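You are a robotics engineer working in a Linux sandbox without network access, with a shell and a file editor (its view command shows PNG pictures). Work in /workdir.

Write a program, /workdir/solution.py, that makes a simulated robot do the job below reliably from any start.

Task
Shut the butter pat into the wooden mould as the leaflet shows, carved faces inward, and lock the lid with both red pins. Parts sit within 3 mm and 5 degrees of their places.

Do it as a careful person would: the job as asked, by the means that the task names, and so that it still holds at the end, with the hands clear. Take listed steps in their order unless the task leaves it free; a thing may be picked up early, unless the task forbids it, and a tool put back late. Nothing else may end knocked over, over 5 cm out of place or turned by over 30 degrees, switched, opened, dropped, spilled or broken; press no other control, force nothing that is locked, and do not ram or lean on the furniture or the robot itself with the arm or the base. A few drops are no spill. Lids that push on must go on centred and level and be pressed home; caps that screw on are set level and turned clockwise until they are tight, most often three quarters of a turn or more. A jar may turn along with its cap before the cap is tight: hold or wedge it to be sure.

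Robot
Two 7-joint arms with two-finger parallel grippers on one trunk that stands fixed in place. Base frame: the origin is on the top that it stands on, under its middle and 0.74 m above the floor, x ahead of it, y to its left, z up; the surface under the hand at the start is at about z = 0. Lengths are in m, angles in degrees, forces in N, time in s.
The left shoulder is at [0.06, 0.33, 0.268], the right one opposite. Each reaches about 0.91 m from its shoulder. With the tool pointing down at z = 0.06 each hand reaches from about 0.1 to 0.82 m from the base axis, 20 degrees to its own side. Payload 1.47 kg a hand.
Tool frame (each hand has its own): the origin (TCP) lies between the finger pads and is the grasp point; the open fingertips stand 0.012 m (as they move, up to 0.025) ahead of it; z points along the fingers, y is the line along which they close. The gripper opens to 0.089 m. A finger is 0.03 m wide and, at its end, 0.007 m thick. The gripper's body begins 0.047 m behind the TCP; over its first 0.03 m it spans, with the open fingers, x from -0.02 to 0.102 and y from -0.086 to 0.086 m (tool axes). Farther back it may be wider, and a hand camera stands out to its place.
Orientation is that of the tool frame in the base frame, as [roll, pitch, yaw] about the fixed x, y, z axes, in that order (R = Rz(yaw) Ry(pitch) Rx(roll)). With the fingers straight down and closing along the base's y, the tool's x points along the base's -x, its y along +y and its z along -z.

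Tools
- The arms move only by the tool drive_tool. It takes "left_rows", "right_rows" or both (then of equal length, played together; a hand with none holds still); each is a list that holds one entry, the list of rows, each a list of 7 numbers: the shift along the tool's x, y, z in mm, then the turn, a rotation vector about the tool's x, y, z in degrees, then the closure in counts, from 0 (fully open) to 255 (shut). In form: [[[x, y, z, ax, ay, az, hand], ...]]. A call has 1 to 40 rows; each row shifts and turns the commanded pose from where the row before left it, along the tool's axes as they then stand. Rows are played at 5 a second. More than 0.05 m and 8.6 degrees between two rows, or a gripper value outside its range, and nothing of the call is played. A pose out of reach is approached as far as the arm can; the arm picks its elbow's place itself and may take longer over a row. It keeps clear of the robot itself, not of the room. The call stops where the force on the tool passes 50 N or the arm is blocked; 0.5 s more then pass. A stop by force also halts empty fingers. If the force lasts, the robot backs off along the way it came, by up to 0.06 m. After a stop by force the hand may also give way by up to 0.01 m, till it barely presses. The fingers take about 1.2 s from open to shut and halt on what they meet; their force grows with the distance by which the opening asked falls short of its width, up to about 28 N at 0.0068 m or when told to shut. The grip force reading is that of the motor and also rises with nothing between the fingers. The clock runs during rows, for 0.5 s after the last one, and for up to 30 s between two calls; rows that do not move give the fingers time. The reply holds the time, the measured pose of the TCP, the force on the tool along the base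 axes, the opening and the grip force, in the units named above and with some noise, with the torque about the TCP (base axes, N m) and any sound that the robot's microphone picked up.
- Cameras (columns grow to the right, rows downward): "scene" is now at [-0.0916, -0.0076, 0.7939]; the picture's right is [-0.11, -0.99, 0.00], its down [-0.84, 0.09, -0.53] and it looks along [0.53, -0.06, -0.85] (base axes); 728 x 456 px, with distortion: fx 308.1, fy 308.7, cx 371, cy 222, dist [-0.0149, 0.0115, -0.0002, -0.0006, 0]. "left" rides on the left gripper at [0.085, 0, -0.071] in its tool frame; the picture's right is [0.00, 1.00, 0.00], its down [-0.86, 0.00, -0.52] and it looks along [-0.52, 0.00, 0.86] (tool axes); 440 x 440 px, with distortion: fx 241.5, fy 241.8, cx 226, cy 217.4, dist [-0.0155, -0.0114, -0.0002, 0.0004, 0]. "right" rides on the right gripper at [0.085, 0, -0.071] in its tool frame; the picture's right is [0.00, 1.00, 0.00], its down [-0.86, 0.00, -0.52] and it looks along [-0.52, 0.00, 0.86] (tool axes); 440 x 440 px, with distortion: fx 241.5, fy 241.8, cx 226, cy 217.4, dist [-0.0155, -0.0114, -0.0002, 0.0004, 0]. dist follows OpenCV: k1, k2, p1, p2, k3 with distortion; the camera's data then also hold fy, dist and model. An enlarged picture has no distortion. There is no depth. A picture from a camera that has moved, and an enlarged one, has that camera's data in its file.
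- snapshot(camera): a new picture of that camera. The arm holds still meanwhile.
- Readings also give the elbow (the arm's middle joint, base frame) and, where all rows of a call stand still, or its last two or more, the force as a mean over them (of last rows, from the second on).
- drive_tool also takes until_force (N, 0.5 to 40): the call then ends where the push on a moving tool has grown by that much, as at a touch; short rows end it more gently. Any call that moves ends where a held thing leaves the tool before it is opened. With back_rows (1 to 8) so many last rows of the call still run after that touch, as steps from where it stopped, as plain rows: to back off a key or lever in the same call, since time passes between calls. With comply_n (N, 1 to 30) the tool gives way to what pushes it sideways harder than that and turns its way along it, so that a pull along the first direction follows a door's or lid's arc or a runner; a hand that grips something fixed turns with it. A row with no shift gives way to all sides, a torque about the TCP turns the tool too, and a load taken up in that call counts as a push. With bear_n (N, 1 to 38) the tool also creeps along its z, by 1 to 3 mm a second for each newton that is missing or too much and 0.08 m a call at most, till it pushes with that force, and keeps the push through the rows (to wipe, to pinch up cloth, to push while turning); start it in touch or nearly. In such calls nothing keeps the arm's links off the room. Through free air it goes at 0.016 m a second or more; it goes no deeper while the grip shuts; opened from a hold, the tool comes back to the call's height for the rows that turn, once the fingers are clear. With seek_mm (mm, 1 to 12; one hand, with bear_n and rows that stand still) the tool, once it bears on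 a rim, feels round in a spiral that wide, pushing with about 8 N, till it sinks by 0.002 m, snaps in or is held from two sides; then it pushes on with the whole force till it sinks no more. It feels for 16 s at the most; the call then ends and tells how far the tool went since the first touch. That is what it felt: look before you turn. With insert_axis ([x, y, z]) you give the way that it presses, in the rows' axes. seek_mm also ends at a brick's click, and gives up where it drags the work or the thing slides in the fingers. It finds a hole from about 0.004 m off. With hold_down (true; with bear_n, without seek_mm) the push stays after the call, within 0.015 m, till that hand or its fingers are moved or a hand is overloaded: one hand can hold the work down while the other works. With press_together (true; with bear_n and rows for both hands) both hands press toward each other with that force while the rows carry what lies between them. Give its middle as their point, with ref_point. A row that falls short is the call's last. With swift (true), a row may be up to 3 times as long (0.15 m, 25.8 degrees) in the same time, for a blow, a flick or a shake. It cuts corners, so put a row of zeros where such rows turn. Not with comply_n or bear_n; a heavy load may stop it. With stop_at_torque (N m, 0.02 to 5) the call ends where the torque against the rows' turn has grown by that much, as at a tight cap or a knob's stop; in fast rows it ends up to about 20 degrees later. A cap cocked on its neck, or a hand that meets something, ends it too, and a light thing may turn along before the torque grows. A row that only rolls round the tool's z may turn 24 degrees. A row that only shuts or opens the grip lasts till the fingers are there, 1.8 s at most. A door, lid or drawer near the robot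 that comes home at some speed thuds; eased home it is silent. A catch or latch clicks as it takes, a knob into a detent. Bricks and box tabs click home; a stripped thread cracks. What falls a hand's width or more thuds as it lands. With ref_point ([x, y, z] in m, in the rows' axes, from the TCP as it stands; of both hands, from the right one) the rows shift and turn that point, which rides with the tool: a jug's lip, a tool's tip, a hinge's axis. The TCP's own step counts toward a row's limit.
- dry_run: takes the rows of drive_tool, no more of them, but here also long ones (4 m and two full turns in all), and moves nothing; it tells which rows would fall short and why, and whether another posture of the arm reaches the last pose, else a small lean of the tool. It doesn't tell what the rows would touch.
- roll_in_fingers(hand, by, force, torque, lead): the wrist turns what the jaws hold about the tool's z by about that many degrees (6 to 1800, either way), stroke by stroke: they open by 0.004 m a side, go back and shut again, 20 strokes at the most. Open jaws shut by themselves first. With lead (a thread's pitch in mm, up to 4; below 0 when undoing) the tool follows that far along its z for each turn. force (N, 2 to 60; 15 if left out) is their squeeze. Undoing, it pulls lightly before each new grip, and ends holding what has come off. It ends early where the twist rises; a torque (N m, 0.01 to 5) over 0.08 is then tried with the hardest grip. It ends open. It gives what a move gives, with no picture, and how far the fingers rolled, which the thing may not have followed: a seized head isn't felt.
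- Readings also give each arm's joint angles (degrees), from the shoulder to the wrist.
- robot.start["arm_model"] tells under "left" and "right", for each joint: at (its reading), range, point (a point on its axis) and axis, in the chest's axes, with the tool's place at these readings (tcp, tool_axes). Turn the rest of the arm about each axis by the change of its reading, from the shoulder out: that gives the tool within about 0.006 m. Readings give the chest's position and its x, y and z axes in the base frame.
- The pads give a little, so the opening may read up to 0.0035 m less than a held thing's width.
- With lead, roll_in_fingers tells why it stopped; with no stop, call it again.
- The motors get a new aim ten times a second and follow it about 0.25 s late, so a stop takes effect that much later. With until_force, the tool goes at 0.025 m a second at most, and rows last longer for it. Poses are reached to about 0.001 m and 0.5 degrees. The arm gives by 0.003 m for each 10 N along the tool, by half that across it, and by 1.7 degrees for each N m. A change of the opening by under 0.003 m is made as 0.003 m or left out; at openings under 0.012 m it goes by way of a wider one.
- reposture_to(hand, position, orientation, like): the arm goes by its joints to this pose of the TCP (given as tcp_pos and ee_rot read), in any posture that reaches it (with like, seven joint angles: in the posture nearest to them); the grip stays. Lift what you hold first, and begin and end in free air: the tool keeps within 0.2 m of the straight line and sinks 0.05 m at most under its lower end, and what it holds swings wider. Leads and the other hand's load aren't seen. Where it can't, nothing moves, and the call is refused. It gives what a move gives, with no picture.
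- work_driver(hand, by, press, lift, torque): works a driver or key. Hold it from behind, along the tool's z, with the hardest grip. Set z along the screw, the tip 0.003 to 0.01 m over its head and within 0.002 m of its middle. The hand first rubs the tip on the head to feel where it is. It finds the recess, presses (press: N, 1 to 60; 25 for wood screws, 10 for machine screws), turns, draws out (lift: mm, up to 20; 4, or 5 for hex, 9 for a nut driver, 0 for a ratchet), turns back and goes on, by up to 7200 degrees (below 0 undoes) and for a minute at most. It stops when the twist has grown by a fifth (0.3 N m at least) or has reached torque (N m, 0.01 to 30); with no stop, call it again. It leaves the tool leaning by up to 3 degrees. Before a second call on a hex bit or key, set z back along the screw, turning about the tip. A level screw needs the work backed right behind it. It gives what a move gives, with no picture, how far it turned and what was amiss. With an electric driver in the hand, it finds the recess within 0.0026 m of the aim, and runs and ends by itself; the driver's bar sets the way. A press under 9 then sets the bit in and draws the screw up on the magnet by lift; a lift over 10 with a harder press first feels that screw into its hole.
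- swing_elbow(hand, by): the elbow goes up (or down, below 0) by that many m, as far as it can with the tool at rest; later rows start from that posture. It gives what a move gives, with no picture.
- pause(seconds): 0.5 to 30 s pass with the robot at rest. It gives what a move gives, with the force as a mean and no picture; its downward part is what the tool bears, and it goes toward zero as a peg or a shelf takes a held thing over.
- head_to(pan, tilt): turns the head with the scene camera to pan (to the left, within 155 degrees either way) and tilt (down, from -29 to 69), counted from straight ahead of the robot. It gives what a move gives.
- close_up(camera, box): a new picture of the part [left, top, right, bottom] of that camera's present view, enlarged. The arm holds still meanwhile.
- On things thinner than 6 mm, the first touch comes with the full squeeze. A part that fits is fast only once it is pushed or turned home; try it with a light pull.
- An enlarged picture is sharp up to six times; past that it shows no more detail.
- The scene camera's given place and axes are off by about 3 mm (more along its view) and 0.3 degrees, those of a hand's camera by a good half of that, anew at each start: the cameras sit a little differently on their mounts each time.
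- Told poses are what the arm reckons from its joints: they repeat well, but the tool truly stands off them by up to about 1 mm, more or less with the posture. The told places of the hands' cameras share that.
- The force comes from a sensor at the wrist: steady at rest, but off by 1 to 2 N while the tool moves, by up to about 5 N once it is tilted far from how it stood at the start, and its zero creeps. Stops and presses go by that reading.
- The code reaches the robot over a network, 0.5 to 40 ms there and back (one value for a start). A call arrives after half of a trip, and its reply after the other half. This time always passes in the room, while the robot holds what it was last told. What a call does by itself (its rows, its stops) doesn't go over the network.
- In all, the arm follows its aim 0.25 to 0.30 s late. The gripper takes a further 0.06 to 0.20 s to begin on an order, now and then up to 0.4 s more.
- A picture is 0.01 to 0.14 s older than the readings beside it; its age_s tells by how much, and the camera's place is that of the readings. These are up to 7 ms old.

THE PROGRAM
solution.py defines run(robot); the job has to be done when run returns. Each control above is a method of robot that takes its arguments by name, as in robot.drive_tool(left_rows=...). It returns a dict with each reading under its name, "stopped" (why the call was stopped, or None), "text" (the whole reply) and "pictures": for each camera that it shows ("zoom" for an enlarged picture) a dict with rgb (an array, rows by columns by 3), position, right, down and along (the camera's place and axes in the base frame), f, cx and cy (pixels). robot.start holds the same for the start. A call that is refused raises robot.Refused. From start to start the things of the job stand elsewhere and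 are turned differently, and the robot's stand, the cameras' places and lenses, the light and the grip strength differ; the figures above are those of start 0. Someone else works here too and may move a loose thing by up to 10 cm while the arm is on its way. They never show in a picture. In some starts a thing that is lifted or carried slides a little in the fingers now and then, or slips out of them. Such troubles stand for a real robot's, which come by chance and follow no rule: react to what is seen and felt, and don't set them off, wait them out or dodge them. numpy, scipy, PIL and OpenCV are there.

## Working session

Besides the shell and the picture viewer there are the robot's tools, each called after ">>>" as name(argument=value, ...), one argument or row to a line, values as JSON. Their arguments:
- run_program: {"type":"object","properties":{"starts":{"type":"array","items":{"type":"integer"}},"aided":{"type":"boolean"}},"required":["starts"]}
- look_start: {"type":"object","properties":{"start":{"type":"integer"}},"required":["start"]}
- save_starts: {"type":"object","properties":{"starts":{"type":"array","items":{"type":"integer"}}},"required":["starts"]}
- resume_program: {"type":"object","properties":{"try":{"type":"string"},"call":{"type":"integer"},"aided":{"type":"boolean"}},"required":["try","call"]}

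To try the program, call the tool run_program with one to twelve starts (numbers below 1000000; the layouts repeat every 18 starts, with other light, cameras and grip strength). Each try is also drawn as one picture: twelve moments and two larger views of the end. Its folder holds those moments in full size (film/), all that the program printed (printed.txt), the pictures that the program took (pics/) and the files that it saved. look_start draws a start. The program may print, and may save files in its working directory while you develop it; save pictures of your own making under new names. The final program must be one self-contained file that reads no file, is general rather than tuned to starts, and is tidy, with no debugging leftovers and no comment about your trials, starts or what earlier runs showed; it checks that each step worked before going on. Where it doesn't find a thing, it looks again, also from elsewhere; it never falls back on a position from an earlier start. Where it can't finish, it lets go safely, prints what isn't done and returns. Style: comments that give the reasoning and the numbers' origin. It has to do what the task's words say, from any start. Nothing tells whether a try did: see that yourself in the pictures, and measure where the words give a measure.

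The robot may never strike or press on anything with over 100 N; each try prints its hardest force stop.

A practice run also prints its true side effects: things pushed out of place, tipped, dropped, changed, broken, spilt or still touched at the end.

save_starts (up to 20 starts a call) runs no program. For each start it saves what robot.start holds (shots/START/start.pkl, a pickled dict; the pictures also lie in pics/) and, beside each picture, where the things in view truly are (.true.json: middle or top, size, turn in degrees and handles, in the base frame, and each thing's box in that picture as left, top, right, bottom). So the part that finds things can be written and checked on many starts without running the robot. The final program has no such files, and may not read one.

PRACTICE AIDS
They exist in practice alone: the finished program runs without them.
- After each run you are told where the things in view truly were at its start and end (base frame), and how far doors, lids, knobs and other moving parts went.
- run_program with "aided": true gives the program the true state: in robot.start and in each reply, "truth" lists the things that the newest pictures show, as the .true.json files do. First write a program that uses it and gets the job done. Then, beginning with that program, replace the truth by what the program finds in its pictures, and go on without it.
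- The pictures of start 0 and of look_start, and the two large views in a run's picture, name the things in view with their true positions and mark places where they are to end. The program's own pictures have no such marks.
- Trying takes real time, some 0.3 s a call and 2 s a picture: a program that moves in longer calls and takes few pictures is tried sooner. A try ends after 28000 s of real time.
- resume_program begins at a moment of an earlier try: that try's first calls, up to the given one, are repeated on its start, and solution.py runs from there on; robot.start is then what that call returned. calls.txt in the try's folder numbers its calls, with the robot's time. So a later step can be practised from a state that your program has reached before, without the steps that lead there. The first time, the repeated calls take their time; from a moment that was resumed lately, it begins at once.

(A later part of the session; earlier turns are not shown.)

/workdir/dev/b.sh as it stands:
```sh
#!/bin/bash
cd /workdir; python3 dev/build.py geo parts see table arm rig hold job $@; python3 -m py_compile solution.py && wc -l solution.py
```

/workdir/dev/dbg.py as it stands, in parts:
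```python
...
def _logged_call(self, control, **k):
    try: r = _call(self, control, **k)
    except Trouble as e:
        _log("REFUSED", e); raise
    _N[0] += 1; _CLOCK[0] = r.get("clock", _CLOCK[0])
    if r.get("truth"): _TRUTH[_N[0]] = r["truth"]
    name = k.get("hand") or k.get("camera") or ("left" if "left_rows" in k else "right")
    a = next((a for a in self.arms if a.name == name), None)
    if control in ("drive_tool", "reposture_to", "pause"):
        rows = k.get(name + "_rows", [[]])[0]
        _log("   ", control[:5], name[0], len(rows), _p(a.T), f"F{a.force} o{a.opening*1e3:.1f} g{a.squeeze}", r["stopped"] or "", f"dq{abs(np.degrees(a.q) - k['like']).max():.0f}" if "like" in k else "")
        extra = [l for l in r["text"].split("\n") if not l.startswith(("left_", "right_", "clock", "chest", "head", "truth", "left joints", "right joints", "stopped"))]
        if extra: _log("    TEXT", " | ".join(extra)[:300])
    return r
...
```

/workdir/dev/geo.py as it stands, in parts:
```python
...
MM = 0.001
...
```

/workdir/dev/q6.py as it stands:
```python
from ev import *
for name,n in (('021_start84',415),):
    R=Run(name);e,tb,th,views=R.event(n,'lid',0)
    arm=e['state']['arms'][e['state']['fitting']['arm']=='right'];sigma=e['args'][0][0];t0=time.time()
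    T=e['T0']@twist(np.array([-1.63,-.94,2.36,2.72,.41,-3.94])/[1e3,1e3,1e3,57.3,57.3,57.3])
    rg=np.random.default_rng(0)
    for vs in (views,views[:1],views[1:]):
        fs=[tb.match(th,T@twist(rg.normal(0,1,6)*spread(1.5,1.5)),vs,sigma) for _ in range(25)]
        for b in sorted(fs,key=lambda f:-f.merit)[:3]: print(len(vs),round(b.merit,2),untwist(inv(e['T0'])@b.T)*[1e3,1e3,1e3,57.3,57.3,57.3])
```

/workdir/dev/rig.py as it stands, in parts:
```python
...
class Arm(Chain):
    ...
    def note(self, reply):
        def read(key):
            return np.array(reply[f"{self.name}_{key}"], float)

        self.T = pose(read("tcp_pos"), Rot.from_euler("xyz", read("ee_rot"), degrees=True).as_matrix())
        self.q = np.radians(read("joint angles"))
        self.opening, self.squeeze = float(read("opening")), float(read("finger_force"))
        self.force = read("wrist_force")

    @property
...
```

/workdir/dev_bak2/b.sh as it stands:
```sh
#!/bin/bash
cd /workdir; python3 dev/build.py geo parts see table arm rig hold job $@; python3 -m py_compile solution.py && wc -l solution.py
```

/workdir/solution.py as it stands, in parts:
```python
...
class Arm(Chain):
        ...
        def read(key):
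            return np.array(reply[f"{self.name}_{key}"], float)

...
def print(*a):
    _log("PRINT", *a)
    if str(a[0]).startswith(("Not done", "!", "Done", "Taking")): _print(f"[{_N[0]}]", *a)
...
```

```bash
cd /workdir; dev/b.sh; cat dev/geo.py dev/parts.py
```

```text
2350 solution.py
"""Shuts the butter pat into the wooden mould and locks the lid with the two red pins.

The leaflet's order: the two tall sides go into the base's grooves and the two low sides are lapped
across them, all with the carved flower inward; then the butter, the lid, and a pin through each post.

Things are found by laying the edges of simple models onto the pictures: roughly with the scene camera,
then closely with the hand that is to take the part. The mould's joints have only 0.6 mm of play, less
than the arms and cameras are off. So one hand carries a part while the other watches, and part and base
are measured in the same pictures, where those errors cancel. Near anything the hand moves slowly and
stops at a touch. Each part is measured again once it is let go. After a mishap the hand is emptied,
the table is looked over anew, and the job goes on with what is still to do.

Poses are 4 x 4 matrices in the base frame, in metres; angles are in degrees, those of joints in radians.
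"""
import collections
import contextlib
import functools
import itertools
import math

import cv2
import numpy as np
from scipy.spatial import ConvexHull, cKDTree
from scipy.spatial.transform import Rotation as Rot

MM = 0.001
X, Y, Z = np.eye(3)


# ---------------------------------------------------------------------------------------------
# Poses, shapes and pictures
# ---------------------------------------------------------------------------------------------


def pose(p=(0, 0, 0), R=np.eye(3)):
    T = np.eye(4)
    T[:3, :3], T[:3, 3] = R, p
    return T


def shift(x=0.0, y=0.0, z=0.0):
    return pose((x, y, z))


def turn(axis, degrees):
    return pose(R=Rot.from_rotvec(np.asarray(axis) * degrees, degrees=True).as_matrix())


def inv(T):
    return pose(-T[:3, :3].T @ T[:3, 3], T[:3, :3].T)


def apply(T, points):
    return points @ T[:3, :3].T + T[:3, 3]


def unit(vectors):
    return vectors / (np.linalg.norm(vectors, axis=-1, keepdims=True) + 1e-12)


def twist(v):
    """The pose made of a shift (m) and a rotation vector (rad)."""
    return pose(v[:3], Rot.from_rotvec(v[3:]).as_matrix())


def untwist(T):
    return np.r_[T[:3, 3], Rot.from_matrix(T[:3, :3]).as_rotvec()]


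def heading(T):
    return math.degrees(math.atan2(T[1, 0], T[0, 0]))


def apart(A, B):
    """Distance (m) and angle (degrees) between two poses."""
    v = untwist(inv(A) @ B)
    return np.linalg.norm(v[:3]), math.degrees(np.linalg.norm(v[3:]))


def box(x, y, z):
    return list(itertools.product(x, y, z))


def mirrored(pieces, axis):
    flip = np.where(np.arange(3) == axis, -1, 1)
    return list(pieces) + [np.array(piece) * flip for piece in pieces]


def prism(outline, z):
    return [(a, b, c) for a, b in outline for c in z]


def round_piece(profile, sides=24):
    """A solid of revolution about z from (radius, z) pairs."""
    angles = np.arange(sides) * 2 * np.pi / sides
    return [(r * math.cos(a), r * math.sin(a), z) for r, z in profile for a in angles]


class Shape:
    """A union of convex pieces, each given by its corners in mm, with points on its edges
    every `spacing` mm. Its sharp edges are rounded with the radius `rounding`."""

    def __init__(self, pieces, spacing=2.5, rounding=0.0):
        self.hulls = [ConvexHull(np.array(piece, float) * MM) for piece in pieces]
        faces = [np.unique(h.equations.round(7), axis=0) for h in self.hulls]
        self.planes = np.concatenate(faces)
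        self.first = np.cumsum([0] + [len(f) for f in faces[:-1]])
        self.corners = np.concatenate([h.points for h in self.hulls])
        self.low, self.high = self.corners.min(0), self.corners.max(0)
        self.middle = (self.low + self.high) / 2
        self.radius = np.linalg.norm(self.corners - self.middle, axis=1).max()
        if spacing:
            self._sample_edges(spacing * MM, rounding * MM)

    def distance(self, points):
        """A lower bound of the distance to the shape; negative inside it."""
        d = points @ self.planes[:, :3].T + self.planes[:, 3]
        return np.maximum.reduceat(d, self.first, axis=-1).min(-1)

    def hides(self, eye, points, grow):
        """Which points the shape, grown by `grow`, hides from the eye."""
        height = self.planes[:, :3] @ eye + self.planes[:, 3] - grow
        rate = (points - eye) @ self.planes[:, :3].T
        rate[rate == 0] = 1e-12
        t = -height / rate
        enter = np.maximum.reduceat(np.where(rate < 0, t, 0), self.first, axis=1)
        leave = np.minimum.reduceat(np.where(rate > 0, t, 1), self.first, axis=1)
        return (np.maximum(enter, 0) < np.minimum(leave, 1)).any(1)

    def _sample_edges(self, spacing, rounding):
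        rows = []
        for hull in self.hulls:
            for i, neighbours in enumerate(hull.neighbors):
                for j in neighbours[neighbours > i]:
                    n1, n2 = hull.equations[i, :3], hull.equations[j, :3]
                    if n1 @ n2 > 0.9999:
                        continue
                    a, b = hull.points[np.intersect1d(hull.simplices[i], hull.simplices[j])]
                    length = np.linalg.norm(b - a)
                    count = max(1, round(length / spacing))
                    rows += [(a + (b - a) * (k + 0.5) / count, (b - a) / length, n1, n2) for k in range(count)]
        points, along, n1, n2 = np.array(rows).transpose(1, 0, 2)
        # Where pieces join, the solid fills half or all of a small ring round the seam: that is no edge.
        angles = (np.arange(24) + 0.37) * 2 * np.pi / 24
        ring = np.cos(angles)[:, None, None] * n1 + np.sin(angles)[:, None, None] * np.cross(along, n1)
        solid = np.array([self.distance(points + 0.3 * MM * offset) < 0 for offset in ring])
        filled, sharp = solid.mean(0), (n1 * n2).sum(1) < 0.6
        real = np.where(sharp, (abs(filled - 0.5) > 0.1) & (filled < 0.9), filled < 0.55)
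        real[cKDTree(points).query_pairs(0.1 * MM, output_type="ndarray")[:, 1]] = False
        self.points, self.along, self.n1, self.n2, self.sharp = (a[real] for a in (points, along, n1, n2, sharp))
        self.outward = unit(np.where(solid[..., None], 0, ring).sum(0)[real])
        self.rounding = rounding * (sharp & (filled < 0.5))[real, None]

    def edges_from(self, eye):
        """The edge points that show from the eye, as outline or as crease, and their directions."""
        ray = unit(eye - self.points)
        c1, c2 = (ray * self.n1).sum(1), (ray * self.n2).sum(1)
        outline, crease = c1 * c2 <= 0, self.sharp & (np.minimum(c1, c2) > 0.08)
        shown = np.flatnonzero((outline | crease) & (abs((ray * self.along).sum(1)) < 0.985))
        shown = shown[~self.hides(eye, (self.points + 0.3 * MM * self.outward)[shown], -0.05 * MM)]
        # A rounded edge is a piece of a cylinder: an outline where the ray grazes it, else a crease down its middle.
        grazed = unit(np.cross(self.along, ray))
        grazed *= np.sign((grazed * self.outward).sum(1, keepdims=True))
        axis = self.points - self.rounding * (self.n1 + self.n2) / (1 + (self.n1 * self.n2).sum(1, keepdims=True))
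        points = axis + self.rounding * np.where(outline[:, None], grazed, self.outward)
        return points[shown], self.along[shown]


class Body:
    """A shape at a pose."""

    def __init__(self, shape, T):
        self.shape, self.T = shape, T

    @property
    def middle(self):
        return apply(self.T, self.shape.middle)

    @property
    def corners(self):
        return apply(self.T, self.shape.corners)

    def hides(self, eye, points, grow):
        hidden = np.linalg.norm(np.cross(unit(points - eye), self.middle - eye), axis=1) < self.shape.radius + 2 * grow
        back = inv(self.T)
        hidden[hidden] = self.shape.hides(apply(back, eye), apply(back, points[hidden]), grow)
        return hidden


class View:
    """An undistorted picture with its camera's pose (x right, y down, z along)."""

    def __init__(self, picture, correction=np.eye(4), blockers=()):
        self.f, self.c = picture["f"], np.array([picture["cx"], picture["cy"]])
        rgb = np.ascontiguousarray(picture["rgb"][..., :3], np.uint8)
        if "dist" in picture:
            K = np.array([[self.f, 0, self.c[0]], [0, picture["fy"], self.c[1]], [0, 0, 1]])
            square = np.array([[self.f, 0, self.c[0]], [0, self.f, self.c[1]], [0, 0, 1]])
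            maps = cv2.initUndistortRectifyMap(K, np.array(picture["dist"], float), None, square, rgb.shape[1::-1], cv2.CV_32F)
            rgb = cv2.remap(rgb, *maps, cv2.INTER_CUBIC, borderMode=cv2.BORDER_REPLICATE)
        self.rgb = rgb
        self.smooth = cv2.GaussianBlur(rgb.astype(np.float32), (0, 0), 0.8)
        self.clear = np.pad(np.ones(np.array(rgb.shape[:2]) - 8, np.uint8), 4)      # pixels that may be used
        axes = Rot.from_matrix(np.array([picture[k] for k in ("right", "down", "along")]).T).as_matrix()
        self.T = pose(picture["position"], axes) @ correction
        self.blockers = list(blockers)

    @property
    def eye(self):
        return self.T[:3, 3]

    def project(self, points):
        local = (points - self.eye) @ self.T[:3, :3]
        return self.c + self.f * local[..., :2] / np.maximum(local[..., 2:], 1e-3)

    def scale(self, point):
        """Pixels for each metre at that point."""
        return self.f / max((point - self.eye) @ self.T[:3, 2], 0.02)

    def sample(self, image, uv):
        flat = uv.astype(np.float32).reshape(len(uv), -1, 2)
        values = cv2.remap(image, flat, None, cv2.INTER_LINEAR, borderMode=cv2.BORDER_REPLICATE)
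        return values.reshape(uv.shape[:-1] + image.shape[2:])

    def cover(self, balls):
        """Leaves out the pixels behind the robot's links."""
        for ball in balls[(balls[:, :3] - self.eye) @ self.T[:3, 2] > balls[:, 3] + 0.02]:
            across = np.linalg.svd((ball[:3] - self.eye)[None])[2][1:]
            rim = ball[:3] + ball[3] * np.array(round_piece([(1.08, 0)], 12))[:, :2] @ across
            cv2.fillConvexPoly(self.clear, self.project(rim).clip(-9999, 9999).astype(np.int32), 0)
        return self

    def shows(self, points, others=()):
        """Which points are in the picture and not behind, or just beside, something else."""
        if len(points) == 0:
            return np.zeros(0, bool)
        shown = self.sample(self.clear, self.project(points)) > 0
        lifted = points + 3 * MM * unit(self.eye - points)      # clear of what they rest on
        for bodies, margin in ((others, 0.7 * MM), (self.blockers, 1.5 * MM)):
            for body in bodies:
                shown[shown] = ~body.hides(self.eye, lifted[shown], margin)
        return shown

    def edges(self, shape, T, others=()):
        """The edge points of a shape at T that this view shows, and their directions, in the shape's frame."""
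        points, along = shape.edges_from(apply(inv(T), self.eye))
        shown = self.shows(apply(T, points), others)
        return points[shown], along[shown]

    def edge_offsets(self, points, along, reach):
        """For each edge point: the picture's normal to it, the offset (px) of the likeliest
        colour step within `reach` px along that normal, and the step's contrast."""
        uv = self.project(points)
        tangent = unit(self.project(points + 0.1 * MM * along) - uv)
        normal = tangent @ np.array([[0, 1], [-1, 0]])
        steps = np.arange(-math.ceil(2 * reach) - 2, math.ceil(2 * reach) + 3) / 2
        line = uv[:, None] + steps[:, None] * normal[:, None]
        profile = sum(self.sample(self.smooth, line + t * tangent[:, None]) for t in (-1.5, 0, 1.5)) / 3
        slope = np.linalg.norm(profile[:, 2:] - profile[:, :-2], axis=2)
        contrast = slope / (np.linalg.norm(profile[:, 1:-1], axis=2) + 60)
        before, here, after = slope[:, :-2], slope[:, 1:-1], slope[:, 2:]
        peak = (here >= before) & (here > after)
        merit = peak * np.minimum(contrast[:, 1:-1], 0.12) * np.exp(-0.5 * (steps[2:-2] / (0.6 * reach)) ** 2)
        pick = np.arange(len(uv)), merit.argmax(1)
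        bend = np.minimum(before[pick] - 2 * here[pick] + after[pick], -1e-6)
        offset = steps[2:-2][pick[1]] + 0.25 * np.clip((before[pick] - after[pick]) / bend, -1, 1)
        return normal, offset, contrast[:, 1:-1][pick] * peak[pick]

    def pixel_rates(self, points, normal):
        """How fast each point's image moves along its normal (px) as the point moves (m)."""
        local = (points - self.eye) @ self.T[:3, :3]
        sideways = normal * self.f / local[:, 2:]
        return np.c_[sideways, -(sideways * local[:, :2]).sum(1) / local[:, 2]] @ self.T[:3, :3].T


def spread(shifts, turns):
    """Standard deviations of a pose along and about its own axes, from mm and degrees."""
    return np.r_[np.broadcast_to(shifts, 3) * MM, np.radians(np.broadcast_to(turns, 3))]


Fit = collections.namedtuple("Fit", "T match seen merit")


def fit(shape, T, views, sigma, others=(), reach=4 * MM, prior=None):
    """Draws the shape's edges onto the pictures' edges by robust least squares, seeking them
    within `reach` at first and ever closer. `sigma` ties the pose to the prior.

    Gives the pose, how well the edge points in view match (0 to 1), what share is in view, and a
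    merit to compare poses by: there, points that alone tell of the pose count for more, and a
    match of few points is drawn toward the 0.3 that chance gives."""
    prior = T if prior is None else prior
    scales = [view.scale(apply(T, shape.middle)) for view in views]
    # An edge matches within a pixel, or within the 0.35 mm by which a model may be off.
    tolerances = [max(1.0, 0.35 * MM * scale) for scale in scales]
    rounds = 2 + max(0, math.ceil(math.log(max(reach * s / (1.5 * t) for s, t in zip(scales, tolerances))) / math.log(1.7)))
    for k in range(rounds):
        rows = []
        for view, scale, tolerance in zip(views, scales, tolerances):
            points, along = view.edges(shape, T, others)
            if len(points):
                r = max(1.5 * tolerance, reach * scale / 1.7 ** k)
                normal, offset, contrast = view.edge_offsets(apply(T, points), along @ T[:3, :3].T, r)
                rate = view.pixel_rates(apply(T, points), normal) @ T[:3, :3]
                rows.append(np.c_[np.c_[rate, np.cross(points, rate), offset, 0 * offset + r] / tolerance, contrast])
        if not rows:
            return Fit(T, 0.0, 0.0, 0.0)
        table = np.concatenate(rows)
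        J, offset, r, weight = table[:, :6], table[:, 6], table[:, 7], np.clip((table[:, 8] - 0.008) / 0.04, 0, 1)
        drift, step = untwist(inv(prior) @ T), np.zeros(6)
        for width in (r, r / 2, r / 3, r / 3):
            w = weight / (1 + ((offset - J @ step) / width) ** 2) ** 2 / np.maximum(1.0, r / 2) ** 2
            step = np.linalg.solve(J.T * w @ J + np.diag(sigma ** -2.0), J.T * w @ offset - drift / sigma ** 2)
        T = T @ twist(step)
    whole = sum(len(shape.edges_from(apply(inv(T), view.eye))[0]) for view in views)
    matches = (abs(offset - J @ step) < 1) * np.sqrt(weight)
    leverage = (J @ np.linalg.inv(J.T @ J + np.diag(sigma ** -2.0)) * J).sum(1)
    merit = (matches.mean() + np.average(matches, weights=leverage)) / 2
    return Fit(T, matches.mean(), min(1.0, len(offset) / whole), (merit * len(offset) + 0.3 * 15) / (len(offset) + 15))
from geo import *


# ---------------------------------------------------------------------------------------------
# The things (mm; origin in the middle of the foot, the pin's in its middle). The sizes were
# measured by fitting these models to enlarged pictures from several sides.
# ---------------------------------------------------------------------------------------------

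ROUNDING = 0.8                  # of the wood's edges
SLOTS = (90, 30, -30, -90)      # where the sides stand along the rack's y
CRADLES = (20, 85)              # where the pins lie along the board's x


def tray(x, y):
    """A 10 mm plate with rounded corners."""
    corner = ((x, y - 12), (x - 3.5, y - 3.5), (x - 12, y))
    return prism([(i * a, j * b) for a, b in corner for i in (1, -1) for j in (1, -1)], (0, 10))


def base_pieces():
    """An 18 mm plate with two grooves 8 mm deep, and two posts with a square hole each."""
    ends = [box((60.6, 100), (34.3, 45.7), (10, 18))]
    rim = [box((-100, 100), (45.7, 66), (10, 18))] + mirrored(ends, 0)
    post = [box(x, (-6, 6), z) for x, z in (((66, 90), (18, 90.2)), ((66, 72.3), (90.2, 101.6)),
                                            ((83.7, 90), (90.2, 101.6)), ((66, 90), (101.6, 115)))]
    return [box((-100, 100), (-66, 66), (0, 10)), box((-100, 100), (-34.3, 34.3), (10, 18))] + mirrored(rim, 1) + mirrored(post, 0)


def side_pieces(whole, notched):
    """A board 120 by 10 mm with two notches, each 40 mm from its middle."""
    return [box((-60, 60), (-5, 5), whole), box((-34.4, 34.4), (-5, 5), notched)] + mirrored([box((45.6, 60), (-5, 5), notched)], 0)


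def lid_pieces():
    """A plate with a plug under it, a knob on it and two ears with a slot for a post."""
    z = (10, 22)
    plate = prism([(i * x, j * y) for x, y in ((48, 46), (58, 15)) for i in (1, -1) for j in (1, -1)], z)
    ear = [box((58, 65.2), (-15, 15), z), box((90.8, 100), (-15, 15), z)] + mirrored([box((65.2, 90.8), (6.8, 15), z)], 1)
    knob = [round_piece([(10, 22), (10, 30)]), round_piece([(13, 30), (15, 33), (15, 47), (14, 49), (12, 50)])]
    return [plate, box((-33, 33), (-33, 33), (0, 10))] + knob + mirrored(ear, 0)


def board_pieces():
    """The board with its square of paper and two cradles for each pin."""
    cradle = (((-12, -5.6), 26), ((-5.6, 5.6), 22), ((5.6, 12), 26))
    cradles = [box((x + a, x + b), (y - 3, y + 3), (10, top)) for x in CRADLES for y in (-88, -42) for (a, b), top in cradle]
    return [tray(120, 130), box((-110, -20), (-110, -20), (10, 10.5))] + cradles


SHAPES = {
    "base": Shape(base_pieces(), rounding=ROUNDING),
    "tall side": Shape(side_pieces((0, 37), (37, 68)), 2, ROUNDING),
    "low side": Shape(side_pieces((31.4, 60), (0, 31.4)), 2, ROUNDING),
    "butter": Shape([round_piece([(25.2, 0), (27.2, 0.8), (28, 2.8), (28, 43.2), (27.2, 45.2), (25.2, 46)], 48)]),
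    "lid": Shape(lid_pieces(), rounding=ROUNDING),
    "pin": Shape([np.array(round_piece([(3.5, -35), (5, -32), (5, 32), (3.5, 35)]))[:, [2, 0, 1]]], 1),
    "rack": Shape([tray(90, 130)] + [box((-28, 28), (y + 6 * s, y + 12 * s), (10, 22)) for y in SLOTS for s in (1, -1)], 4, ROUNDING),
    "board": Shape(board_pieces(), 4, ROUNDING),
    "leaflet": Shape([box((-210, 210), (-96, 96), (0, 1)),
                      [(x, y, z) for x in (-210, 210) for y, z in ((-96.5, 0), (-95, 0), (56, 265), (57.5, 265))]], 8),
}
```

```bash
cd /workdir; sed -n '15,200p' dev/see.py; cat dev/arm.py
```

```text
def mosaic(wide, tiles):
    """One sharp view from a wide one and enlarged parts of it, each of which has its own exposure."""
    zoom = max(tile.f for tile in tiles) / wide.f
    size = tuple(int(n * zoom) for n in wide.rgb.shape[1::-1])

    def spread_out(view, image):
        k = wide.f * zoom / view.f
        return cv2.warpAffine(image, np.c_[k * np.eye(2), wide.c * zoom - k * view.c], size, flags=cv2.INTER_CUBIC)

    rough = spread_out(wide, wide.rgb).astype(np.float32)
    total, weights = 1e-3 * rough, np.full(rough.shape[:2], 1e-3, np.float32)
    for tile in tiles:
        weight = spread_out(tile, cv2.distanceTransform(tile.clear, cv2.DIST_C, 3)).clip(0, 20)
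        sharp = spread_out(tile, tile.rgb).astype(np.float32)
        gain = np.median((rough[weight > 1][::7] + 1) / (sharp[weight > 1][::7] + 1), 0)
        total += weight[..., None] * sharp * gain
        weights += weight
    right, down, along = wide.T[:3, :3].T
    return View(dict(rgb=(total / weights[..., None]).clip(0, 255), f=wide.f * zoom, cx=wide.c[0] * zoom, cy=wide.c[1] * zoom,
                     position=wide.eye, right=right, down=down, along=along))


class Search:
    """Slides and turns a shape's outline over the part of a view that shows a rectangle of the
    table. Level edges keep their shape when the view is laid onto the plane that they lie in."""

    def __init__(self, view, low, high, cell, margin, steepest=0.3):
        self.view, self.cell = view, cell
        self.steepest = steepest        # the sine of the steepest edges used: they show alike only over a small rectangle
        self.low, self.count = np.array(low), (np.subtract(high, low) / cell).astype(int) + 1
        self.pad = int(margin / cell) + 2
        self.centre = np.r_[np.add(low, high) / 2, 0]
        blur = max(0.4 * cell / 2 * view.scale(self.centre), 0.8)
        self.tones = np.log(cv2.GaussianBlur(view.rgb.astype(np.float32), (0, 0), blur) + 8)
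        self.planes, self.tints = {}, {}

    def pixels(self, z, split):
        x, y = (low + (np.arange((n + 2 * self.pad) * split) / split - self.pad) * self.cell for low, n in zip(self.low, self.count))
        return self.view.project(np.stack(np.broadcast_arrays(x[:, None], y, z), -1).astype(np.float32))

    def edge_maps(self, level):
        """For each of 8 directions, how strongly an edge runs that way through each cell of a plane."""
        if level not in self.planes:
            uv = self.pixels(level * 0.01, 2)
            flat = self.view.sample(self.tones, uv)
            gx, gy = cv2.Sobel(flat, -1, 0, 1) / 4, cv2.Sobel(flat, -1, 1, 0) / 4
            xx, xy, yy = (np.einsum("ijk,ijk->ij", a, b) for a, b in ((gx, gx), (gx, gy), (gy, gy)))
            across = [np.sqrt(np.maximum(xx * s * s - 2 * xy * s * c + yy * c * c, 0))
                      for s, c in ((math.sin(k * math.pi / 8), math.cos(k * math.pi / 8)) for k in range(8))]
            pure = [cv2.dilate(np.maximum(across[k] - 1.5 * across[k - 4], 0), np.ones((3, 3)))[::2, ::2] for k in range(8)]
            maps = np.array([p / (p + 0.15) for p in pure], np.float32)
            # Clutter has edges every way; what is out of sight counts as a weak edge.
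            self.planes[level] = np.where(self.view.sample(self.view.clear, uv[::2, ::2]) > 0, maps - 0.5 * maps.mean(0), np.float32(0.2))
        return self.planes[level]

    def table_tone(self):
        tones = self.view.sample(self.tones, self.pixels(0, 1)[self.pad:-self.pad, self.pad:-self.pad]).reshape(-1, 3)
        warm = tones[(tones[:, 0] - tones[:, 2] > 0.35) & (tones[:, 0] - tones[:, 1] < 0.6)]
        return np.median(warm[warm[:, 1] > np.median(warm[:, 1]) - 0.1], 0) if len(warm) else tones.mean(0)

    def tint_map(self, level, colour):
        if (level, colour) not in self.tints:
            uv = self.pixels(level * 0.01, 1)
            red, green, blue = np.moveaxis(self.view.sample(self.tones, uv) - self.table_tone, -1, 0)
            misfit = sum(((value - mean) / sigma) ** 2 for value, mean, sigma in zip((green, red - green, blue - green), *colour))
            self.tints[level, colour] = np.where(self.view.sample(self.view.clear, uv) > 0, np.exp(-misfit / 4), 0.3).astype(np.float32)
        return self.tints[level, colour]

    def mean(self, points, maps):
        """For every cell, the mean of what the points meet when the shape's origin is there."""
        levels = np.round(points[:, 2] / 0.01).astype(int)
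        ray = self.centre + points - self.view.eye
        cells = np.round((points + ray * ((levels * 0.01 - points[:, 2]) / ray[:, 2])[:, None])[:, :2] / self.cell).astype(int)
        total = np.zeros(self.count, np.float32)
        for k, (i, j) in enumerate(cells.clip(-self.pad, self.pad) + self.pad):
            total += maps(k, levels[k])[i:i + self.count[0], j:j + self.count[1]]
        return total / max(len(points), 1)

    def scores(self, shape, T, top, colour, lifts):
        """For each lift and every cell: how well the shape at T, so lifted, matches when it is over that cell."""
        points, along = shape.edges_from(apply(inv(T), self.view.eye - self.centre))
        points, along = apply(T, points), along @ T[:3, :3].T
        chosen = np.flatnonzero(abs(along[:, 2]) < self.steepest)
        chosen = chosen[np.linspace(0, len(chosen) - 1, min(len(chosen), 120 if len(lifts) == 1 else 60)).astype(int)]
        points, along, ray = points[chosen], along[chosen], self.centre + points[chosen] - self.view.eye
        along = along - ray * (along[:, 2] / ray[:, 2])[:, None]        # as it shows in a level plane
        ways = np.round(np.arctan2(along[:, 1], along[:, 0]) * 8 / np.pi).astype(int) % 8
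        scores = np.array([self.mean(points + lift * Z, lambda k, z: self.edge_maps(z)[ways[k]]) for lift in lifts])
        if colour is not None:
            scores *= [0.3 + self.mean(apply(T, top) + lift * Z, lambda k, z: self.tint_map(z, colour)) for lift in lifts]
        return scores


def likeliest(searches, shape, rest, yaws, colour=None, count=4, lifts=(0,)):
    """The best poses, with scores, of the shape at `rest`, turned by any of the yaws and raised by any of the lifts."""
    grid, top = searches[0], top_points(shape, rest)[::1 if len(lifts) == 1 else 3]
    best, turned, lifted = np.full(grid.count, -1, np.float32), np.zeros(grid.count), np.zeros(grid.count)
    for yaw in yaws:
        scores = sum(search.scores(shape, turn(Z, yaw) @ rest, top, colour, lifts) for search in searches) / len(searches)
        for lift, score in zip(lifts, scores):
            better = score > best
            best[better], turned[better], lifted[better] = score[better], yaw, lift
    peaks = np.argwhere(best == cv2.dilate(best, np.ones((5, 5))))
    peaks = peaks[np.argsort(-best[tuple(peaks.T)])[:count]]
    return [(float(best[i, j]), shift(*(grid.low + grid.cell * np.array([i, j])), lifted[i, j]) @ turn(Z, turned[i, j]) @ rest) for i, j in peaks]


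def top_points(shape, rest):
    """Points on the faces that look upward when the shape is at `rest`."""
    corners = apply(rest, shape.corners)
    low, high = corners.min(0), corners.max(0)
    spots = low[:2] + (high - low)[:2] * (0.04 + 0.92 * np.random.default_rng(0).random((80, 2)))
    columns = np.concatenate(np.broadcast_arrays(spots[:, None, :1], spots[:, None, 1:], np.arange(high[2], low[2], -MM)[:, None]), -1)
    columns = apply(inv(rest), columns)
    inside = shape.distance(columns) < 0.5 * MM
    return columns[np.arange(len(spots)), inside.argmax(1)][inside.any(1)]


def carved_face(view, kind, T, others):
    """Whether a side's flower is on its +y face (1) or its -y face (-1); 0 if this view can't tell.

    The flower's six dark petals make the brightness swing six times round its middle."""
    middle = np.array([0, 0, 35 if kind == "tall side" else 27]) * MM
    facing = unit(apply(inv(T), view.eye) - middle)[1]
    angle, radius = (a.ravel() for a in np.meshgrid(np.radians(np.arange(0, 360, 5)), np.array([10, 12, 14]) * MM))
    swings = []
    for dx, dz in itertools.product(np.array([-2, 0, 2]) * MM, repeat=2):
        ring = apply(T, middle + np.c_[dx + radius * np.cos(angle), np.full(len(angle), np.sign(facing) * 5 * MM), dz + radius * np.sin(angle)])
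        shown = view.shows(ring, others)
        if shown.mean() > 0.6:
            tone = np.log(view.sample(view.smooth, view.project(ring[shown])).sum(1) + 20)
            a = angle[shown]
            swings.append(np.linalg.lstsq(np.c_[-np.cos(6 * a), np.cos(a), np.sin(a), a ** 0], tone, rcond=None)[0][0])
    if not swings or abs(facing) < 0.2:
        return 0
    return int(np.sign(facing)) * (1 if max(swings) > 0.07 else -1 if max(swings) < 0.025 and abs(facing) > 0.35 else 0)
from geo import *


# ---------------------------------------------------------------------------------------------
# The hand (mm, tool frame), measured in pictures taken by the other hand's camera
# ---------------------------------------------------------------------------------------------

WIDEST = 88.7 * MM


def fingertip(opening):
    """How far the fingertips stand ahead of the TCP: they swing on 55 mm links."""
    return math.sqrt((56 * MM) ** 2 - (opening / 2 - 9 * MM) ** 2) - 31.5 * MM


def finger_pieces(opening, length=42):
    """One finger's end: the plate with the pad and the narrower rib behind it."""
    h, t = opening / 2 / MM, fingertip(opening) / MM
    return [box((-15.5, 15.5), (h + 0.3, h + 7.15), (t - length, t)), box((-9.4, 9.4), (h + 7.15, h + 12.8), (t - length, t - 11.3))]


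def hand_pieces(opening):
    h, t = opening / 2 / MM, fingertip(opening) / MM
    knee_y, knee_z = np.interp(h, (5, 13, 27, 44), (55, 61, 74, 86)), np.interp(h, (5, 13, 27, 44), (-40, -44, -52, -66))

    def link(half_width, outline):
        return [(x, y, z) for x in (-half_width, half_width) for y, z in outline]

    links = [link(14, [(h + 1, t - 42), (h + 16, t - 40), (h + 19, t - 46), (40, -58), (10, -58)]),
             link(9, [(h + 17, t - 42), (h + 10, t - 52), (knee_y, knee_z), (knee_y - 10, knee_z - 16)])]
    return mirrored(finger_pieces(opening) + links, 1) + [box((-21, 32), (-53, 53), (-77, -45)), box((-24, 32), (-53, 53), (-150, -77))]


@functools.lru_cache(None)
def hand_shape(opening_mm):
    """What the hand hides from its own camera."""
    return Shape(hand_pieces(opening_mm * MM), spacing=None)


@functools.lru_cache(None)
def hand_points(opening_mm):
    """Points, 4 mm apart, on the edges of the hand with its camera, for checks of close fits."""
    extras = [box((73, 106), (-20, 20), (-100, -62)), box((-58, -24), (-19, 19), (-118, -79))]
    points = []
    for piece in hand_pieces(opening_mm * MM) + extras:
        hull = ConvexHull(np.array(piece) * MM)
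        for i, j in {tuple(sorted(e)) for s in hull.simplices for e in itertools.combinations(s, 2)}:
            a, b = hull.points[[i, j]]
            points.append(np.linspace(a, b, 2 + int(np.linalg.norm(b - a) / (4 * MM))))
    points = np.unique(np.concatenate(points).round(5), axis=0)
    return points[points[:, 2] > -0.12]


def hand_gap(T, opening, bodies):
    """The least distance between the hand at T and the bodies or the table."""
    points = apply(T, hand_points(round(opening / MM)))
    gap = points[:, 2].min()
    for body in bodies:
        local = apply(inv(body.T), points)
        local = local[((local > body.shape.corners.min(0) - 0.02) & (local < body.shape.corners.max(0) + 0.02)).all(1)]
        if len(local):
            gap = min(gap, body.shape.distance(local).min())
    return min(gap, 0.02)


# ---------------------------------------------------------------------------------------------
# The arms: kinematics, postures and paths
# ---------------------------------------------------------------------------------------------

# robot.start["arm_model"] turned back to all joints at zero, where the arm points straight up
# and its joints turn about z and y by turns. The left arm is the right one's mirror image.
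UPPER_ARM, FOREARM, WRIST = np.array([[52.5, 0, 293], [-77.5, 0, 342.5], [-76, 0, 247]]) * MM
TOOL_AT_ZERO = np.diag([-1.0, -1, 1])

# Balls that fill the links, laid over the scene camera's pictures: link, centre from the
# shoulder, elbow or wrist (mm, link axes), radius.
LINK_BALLS = np.array([
    (0, 0, 0, -235, 65), (0, 0, 0, -165, 55), (0, 0, 0, -100, 55), (0, 0, 0, -45, 55), (0, 0, 10, 0, 58),
    (1, 0, 85, 0, 54), (1, 0, 85, 55, 50), (1, 0, 80, 110, 54), (1, 0, 10, 115, 56), (1, 0, 0, 170, 52),
    (2, -45, 0, -70, 52), (2, -15, 0, -20, 56), (2, 0, 0, 10, 52),
    (3, 0, -80, 0, 52), (3, -38, -80, 42, 50), (3, -72, -75, 80, 50), (3, -77, -5, 85, 52), (3, -77, 0, 140, 47),
    (4, 0, 0, -150, 46), (4, 0, 0, -100, 46), (4, 0, 25, -55, 48), (4, 0, 45, 0, 46),
    (5, 0, -25, 0, 48), (5, -40, -15, 0, 48), (5, -76, 0, 5, 50), (5, -76, 0, 60, 45)], float)
# The head's post and neck (x, y, z, radius; m).
NECK = np.array([(0, 0, z, 0.06) for z in (0.02, 0.1, 0.18, 0.26, 0.34)]
                + [(-0.025 * k, 0, 0.34 + 0.09 * k, 0.06) for k in range(1, 5)] + [(-0.11, 0, 0.8, 0.1)])
# Out to the side and high up, the shoulder's bulge to the rear: clear of the view and of the other arm.
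PARKED = np.radians([90, -15, -165, 75, 0, 92, 0])


def about(axis, angle):
    c, s, o = np.cos(angle), np.sin(angle), np.zeros_like(angle)
    rows = [c, o, s, o, o + 1, o, -s, o, c] if axis == "y" else [c, -s, o, s, c, o, o, o, o + 1]
    return np.stack(rows, -1).reshape(np.shape(angle) + (3, 3))


def ball_gaps(a, b):
    """Distances between two sets of balls (..., n, 4) and (..., m, 4)."""
    squares = (a[..., :3] ** 2).sum(-1)[..., None] + (b[..., :3] ** 2).sum(-1)[..., None, :] \
        - 2 * a[..., :3] @ np.swapaxes(b[..., :3], -1, -2)
    return np.sqrt(np.maximum(squares, 0)) - a[..., 3:] - b[..., None, :, 3]


def between(A, B, step, degrees):
    """Poses on the straight way from A (left out) to B."""
    way = untwist(inv(A) @ B)
    count = max(1, math.ceil(max(np.linalg.norm(way[:3]) / step, np.linalg.norm(way[3:]) / math.radians(degrees)) - 1e-6))
    return [A @ twist(way * k / count) for k in range(1, count + 1)]


class Chain:
    """One arm's geometry. Postures are arrays (..., 7) in radians."""

    def __init__(self, name, start):
        side = 1 if name == "right" else -1
        model = start["arm_model"][name]
        self.shoulder = np.array(start["chest position"]) + model["point"][0]
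        self.sense = np.array([side, 1, side, 1, side, 1, side])
        self.limits = np.radians(model["range"])
        self.limits[3, 1] = math.radians(170)      # here the forearm meets the upper arm
        self.link = LINK_BALLS[:, 0].astype(int)
        self.centres = LINK_BALLS[:, 1:4] * [1, side, 1] * MM

    def frames(self, q):
        q = q * self.sense
        R = list(itertools.accumulate((about("zy"[i % 2], q[..., i]) for i in range(7)), np.matmul))
        elbow = self.shoulder + R[2] @ UPPER_ARM
        wrist = elbow + R[3] @ FOREARM
        origins = [self.shoulder + 0 * elbow] * 3 + [elbow, wrist, wrist, wrist + R[5] @ WRIST]
        return np.stack(R, -3), np.stack(origins, -2)

    def tool(self, q):
        R, origins = self.frames(q)
        return pose(origins[6], R[6] @ TOOL_AT_ZERO)

    def jacobian(self, R, origins):
        axes = np.stack([R[..., i, :, 2 - i % 2] for i in range(7)], -2) * self.sense[:, None]
        return np.swapaxes(np.concatenate([np.cross(axes, origins[..., 6:, :] - origins), axes], -1), -1, -2)

    def solve(self, T):
        """All postures that reach T, with the last joint in steps of 2 degrees."""
        q7 = np.radians(np.arange(-174, 175, 2.0))
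        R6 = T[:3, :3] @ TOOL_AT_ZERO @ about("z", -q7)
        span = T[:3, 3] - R6 @ WRIST - self.shoulder
        a, b = np.linalg.norm(UPPER_ARM), np.linalg.norm(FOREARM)
        bend = ((span ** 2).sum(1) - a * a - b * b) / (2 * a * b)
        q4 = np.arccos(bend.clip(-1, 1)) + math.atan2(*UPPER_ARM[::2]) - math.atan2(*FOREARM[::2])
        span4, span6 = about("y", -q4) @ UPPER_ARM + FOREARM, np.einsum("nji,nj->ni", R6, span)
        lean = span4[:, 2] / np.hypot(span6[:, 0], span6[:, 2])
        found = []
        for wrist_way, shoulder_way in itertools.product((1, -1), repeat=2):
            q6 = np.arctan2(-span6[:, 0], span6[:, 2]) + wrist_way * np.arccos(lean.clip(-1, 1))
            span5 = np.einsum("nij,nj->ni", about("y", q6), span6)
            q5 = np.arctan2(span4[:, 1], span4[:, 0]) - np.arctan2(span5[:, 1], span5[:, 0])
            R3 = shoulder_way * R6 @ about("y", -q6) @ about("z", -q5) @ about("y", -q4)
            q1, q3 = np.arctan2(R3[:, 1, 2], R3[:, 0, 2]), np.arctan2(R3[:, 2, 1], -R3[:, 2, 0])
            q2 = shoulder_way * np.arccos((shoulder_way * R3[:, 2, 2]).clip(-1, 1))
            found.append(np.stack([q1, q2, q3, q4, q5, q6, q7], 1)[(abs(bend) < 1) & (abs(lean) < 1)])
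        q = (np.concatenate(found) * self.sense + np.pi) % (2 * np.pi) - np.pi
        return q[self.play(q) > 0]

    def follow(self, q, T):
        """The postures that drive_tool ends in: it moves the joints as little as it can."""
        for _ in range(3):
            R, origins = self.frames(q)
            error = np.c_[T[:3, 3] - origins[:, 6],
                          Rot.from_matrix(T[:3, :3] @ np.swapaxes(R[:, 6] @ TOOL_AT_ZERO, 1, 2)).as_rotvec()]
            J = self.jacobian(R, origins)
            Jt = np.swapaxes(J, 1, 2)
            q = q + (Jt @ np.linalg.solve(J @ Jt + 1e-5 * np.eye(6), error[..., None]))[..., 0]
        return q, np.linalg.norm(error, axis=1) < 2e-3

    def play(self, q):
        """Degrees left to the nearest joint limit."""
        return np.degrees(np.minimum(q - self.limits[:, 0], self.limits[:, 1] - q).min(-1))

    def strain(self, q):
        """0 for an easy posture; grows near limits and singular postures, and with a low elbow."""
        R, origins = self.frames(q)
        ease = np.linalg.svd(self.jacobian(R, origins) * np.array([[1], [1], [1], [0.3], [0.3], [0.3]]), compute_uv=False)[..., -1]
        play = self.play(q)
        strain = (np.maximum(0, 25 - play) / 12) ** 2 + (np.maximum(0, 0.09 - ease) / 0.035) ** 2 \
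            + (np.maximum(0, 0.42 - origins[..., 3, 2]) / 0.1) ** 2 + 0.1 * (q[..., 2] ** 2 + q[..., 4] ** 2)
        return np.where((play > 3) & (ease > 0.025), strain, np.inf)

    def balls(self, q, carried):
        """The links' balls, then those that ride on the tool, in the base frame."""
        R, origins = self.frames(q)
        anchor = np.array([0, 0, 3, 3, 4, 4])[self.link]
        links = origins[..., anchor, :] + (R[..., self.link, :, :] @ self.centres[..., None])[..., 0]
        riding = origins[..., 6:, :] + carried[:, :3] @ np.swapaxes(R[..., 6, :, :] @ TOOL_AT_ZERO, -1, -2)
        centres = np.concatenate([links, riding], -2)
        radii = np.r_[LINK_BALLS[:, 4] * MM, carried[:, 3]]
        return np.concatenate([centres, np.broadcast_to(radii[:, None], centres.shape[:-1] + (1,))], -1)

    def self_gap(self, balls):
        """The least distance between links that aren't neighbours, and to the neck."""
        link = np.r_[self.link, np.full(balls.shape[-2] - len(self.link), 7)]
        gaps = ball_gaps(balls, balls[..., :len(self.link), :])
        gaps = np.where(link[:, None] - self.link >= 3, gaps, 1)
        return np.minimum(gaps.min((-1, -2)), ball_gaps(balls, NECK).min((-1, -2)))


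def hand_balls(opening):
    h = opening / 2 / MM
    one_side = [(0, h + 5, 6, 25), (0, h + 12, -22, 22), (0, h + 32, -48, 24), (4, 25, -75, 42)]
    middle = [(0, 0, -130, 52), (88, 0, -80, 27), (52, 0, -108, 16), (-42, 0, -98, 28)]
    return np.concatenate([one_side, np.array(one_side) * [1, -1, 1, 1], middle]) * MM


def room_gap(balls, bodies):
    """The least distance of each set of balls from the table and the bodies."""
    gaps = balls[..., 2] - balls[..., 3]
    for body in bodies:
        near = np.linalg.norm(balls[..., :3] - apply(body.T, body.shape.middle), axis=-1) < body.shape.radius + 0.12
        if near.any():
            distance = body.shape.distance(apply(inv(body.T), balls[near][:, :3])) - balls[near][:, 3]
            gaps[near] = np.minimum(gaps[near], distance)
    return gaps.min(-1)
```

```bash
cd /workdir; python3 - <<'E'
import ast,collections,re
s=open('solution.py').read();t=ast.parse(s)
names=collections.Counter(re.findall(r'[A-Za-z_]\w*',re.sub(r'#.*','',s)))
for n in ast.walk(t):
    if isinstance(n,(ast.FunctionDef,ast.ClassDef)):
        if names[n.name]<2 and not n.name.startswith('__'): print('unused def',n.name)
    if isinstance(n,ast.FunctionDef):
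        loads={x.id for x in ast.walk(n) if isinstance(x,ast.Name) and isinstance(x.ctx,ast.Load)}
        for a in n.args.args:
            if a.arg not in loads and a.arg!='self': print('unused arg',n.name,a.arg)
        for x in ast.walk(n):
            if isinstance(x,ast.Name) and isinstance(x.ctx,ast.Store) and x.id not in loads and x.id!='_': print('unused local',n.name,x.id)
for n in t.body:
    if isinstance(n,ast.Assign):
        for x in ast.walk(n.targets[0]):
            if isinstance(x,ast.Name) and names[x.id]<2: print('unused const',x.id)
attrs=collections.defaultdict(lambda:[0,0])
for n in ast.walk(t):
    if isinstance(n,ast.Attribute): attrs[n.attr][isinstance(n.ctx,ast.Load)]+=1
print([k for k,v in attrs.items() if v[0] and not v[1]])
print(max(map(len,s.split('\n'))))
E
grep -n "prior" solution.py; grep -n "open(\|import \|truth\|pickle" solution.py; cat dev/build.py; sed -n 1,30p solution.py; grep -n -B3 -A3 "^# The things" solution.py
```

```text
['force']
152
284:def fit(shape, T, views, sigma, others=(), reach=4 * MM, prior=None):
286:    within `reach` at first and ever closer. `sigma` ties the pose to the prior.
291:    prior = T if prior is None else prior
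309:        drift, step = untwist(inv(prior) @ T), np.zeros(6)
15:import collections
16:import contextlib
17:import functools
18:import itertools
19:import math
21:import cv2
22:import numpy as np
23:from scipy.spatial import ConvexHull, cKDTree
24:from scipy.spatial.transform import Rotation as Rot
import sys,re
out=''
for f in sys.argv[1:]:
    s=open(f'/workdir/dev/{f}.py').read()
    s=re.sub(r'^from (geo|arm|rig|parts|see|job|shapes|table|hold) import \*\n','',s,flags=re.M)
    out+=s.rstrip('\n')+'\n\n'
open('/workdir/solution.py','w').write(out.rstrip('\n')+'\n')
"""Shuts the butter pat into the wooden mould and locks the lid with the two red pins.

The leaflet's order: the two tall sides go into the base's grooves and the two low sides are lapped
across them, all with the carved flower inward; then the butter, the lid, and a pin through each post.

Things are found by laying the edges of simple models onto the pictures: roughly with the scene camera,
then closely with the hand that is to take the part. The mould's joints have only 0.6 mm of play, less
than the arms and cameras are off. So one hand carries a part while the other watches, and part and base
are measured in the same pictures, where those errors cancel. Near anything the hand moves slowly and
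stops at a touch. Each part is measured again once it is let go. After a mishap the hand is emptied,
the table is looked over anew, and the job goes on with what is still to do.

Poses are 4 x 4 matrices in the base frame, in metres; angles are in degrees, those of joints in radians.
"""
import collections
import contextlib
import functools
import itertools
import math

import cv2
import numpy as np
from scipy.spatial import ConvexHull, cKDTree
from scipy.spatial.transform import Rotation as Rot

MM = 0.001
X, Y, Z = np.eye(3)


# ---------------------------------------------------------------------------------------------
320-
321-
322-# ---------------------------------------------------------------------------------------------
323:# The things (mm; origin in the middle of the foot, the pin's in its middle). The sizes were
324-# measured by fitting these models to enlarged pictures from several sides.
325-# ---------------------------------------------------------------------------------------------
326-
```

```bash
cd /workdir; python3 - <<'E'
def edit(p,*pairs):
    s=open(p).read()
    for a,b in pairs:
        assert s.count(a)==1,a
        s=s.replace(a,b)
    open(p,'w').write(s)
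edit('dev/geo.py',(', reach=4 * MM, prior=None):',', reach=4 * MM):'),('ties the pose to the prior.','ties the pose to T.'),('    prior = T if prior is None else prior\n','    prior = T\n'))
edit('dev/rig.py',('        self.force = read("wrist_force")\n',''))
edit('dev/dbg.py',("F{a.force}","F{np.array(r[name + '_wrist_force'])}"))
E
grep -n "\.force\b" dev/{geo,parts,see,table,arm,rig,hold,job}.py; dev/b.sh; cp solution.py /workdir/dev/final_a.py; python3 -c "import solution"; cd dev; python3 q6.py | head -3
```

```text
2349 solution.py
2 0.68 [-1.68 -0.95  2.34  2.72  0.41 -3.94]
2 0.68 [-1.65 -0.95  2.35  2.72  0.41 -3.94]
2 0.68 [-1.63 -0.94  2.36  2.73  0.41 -3.94]
```

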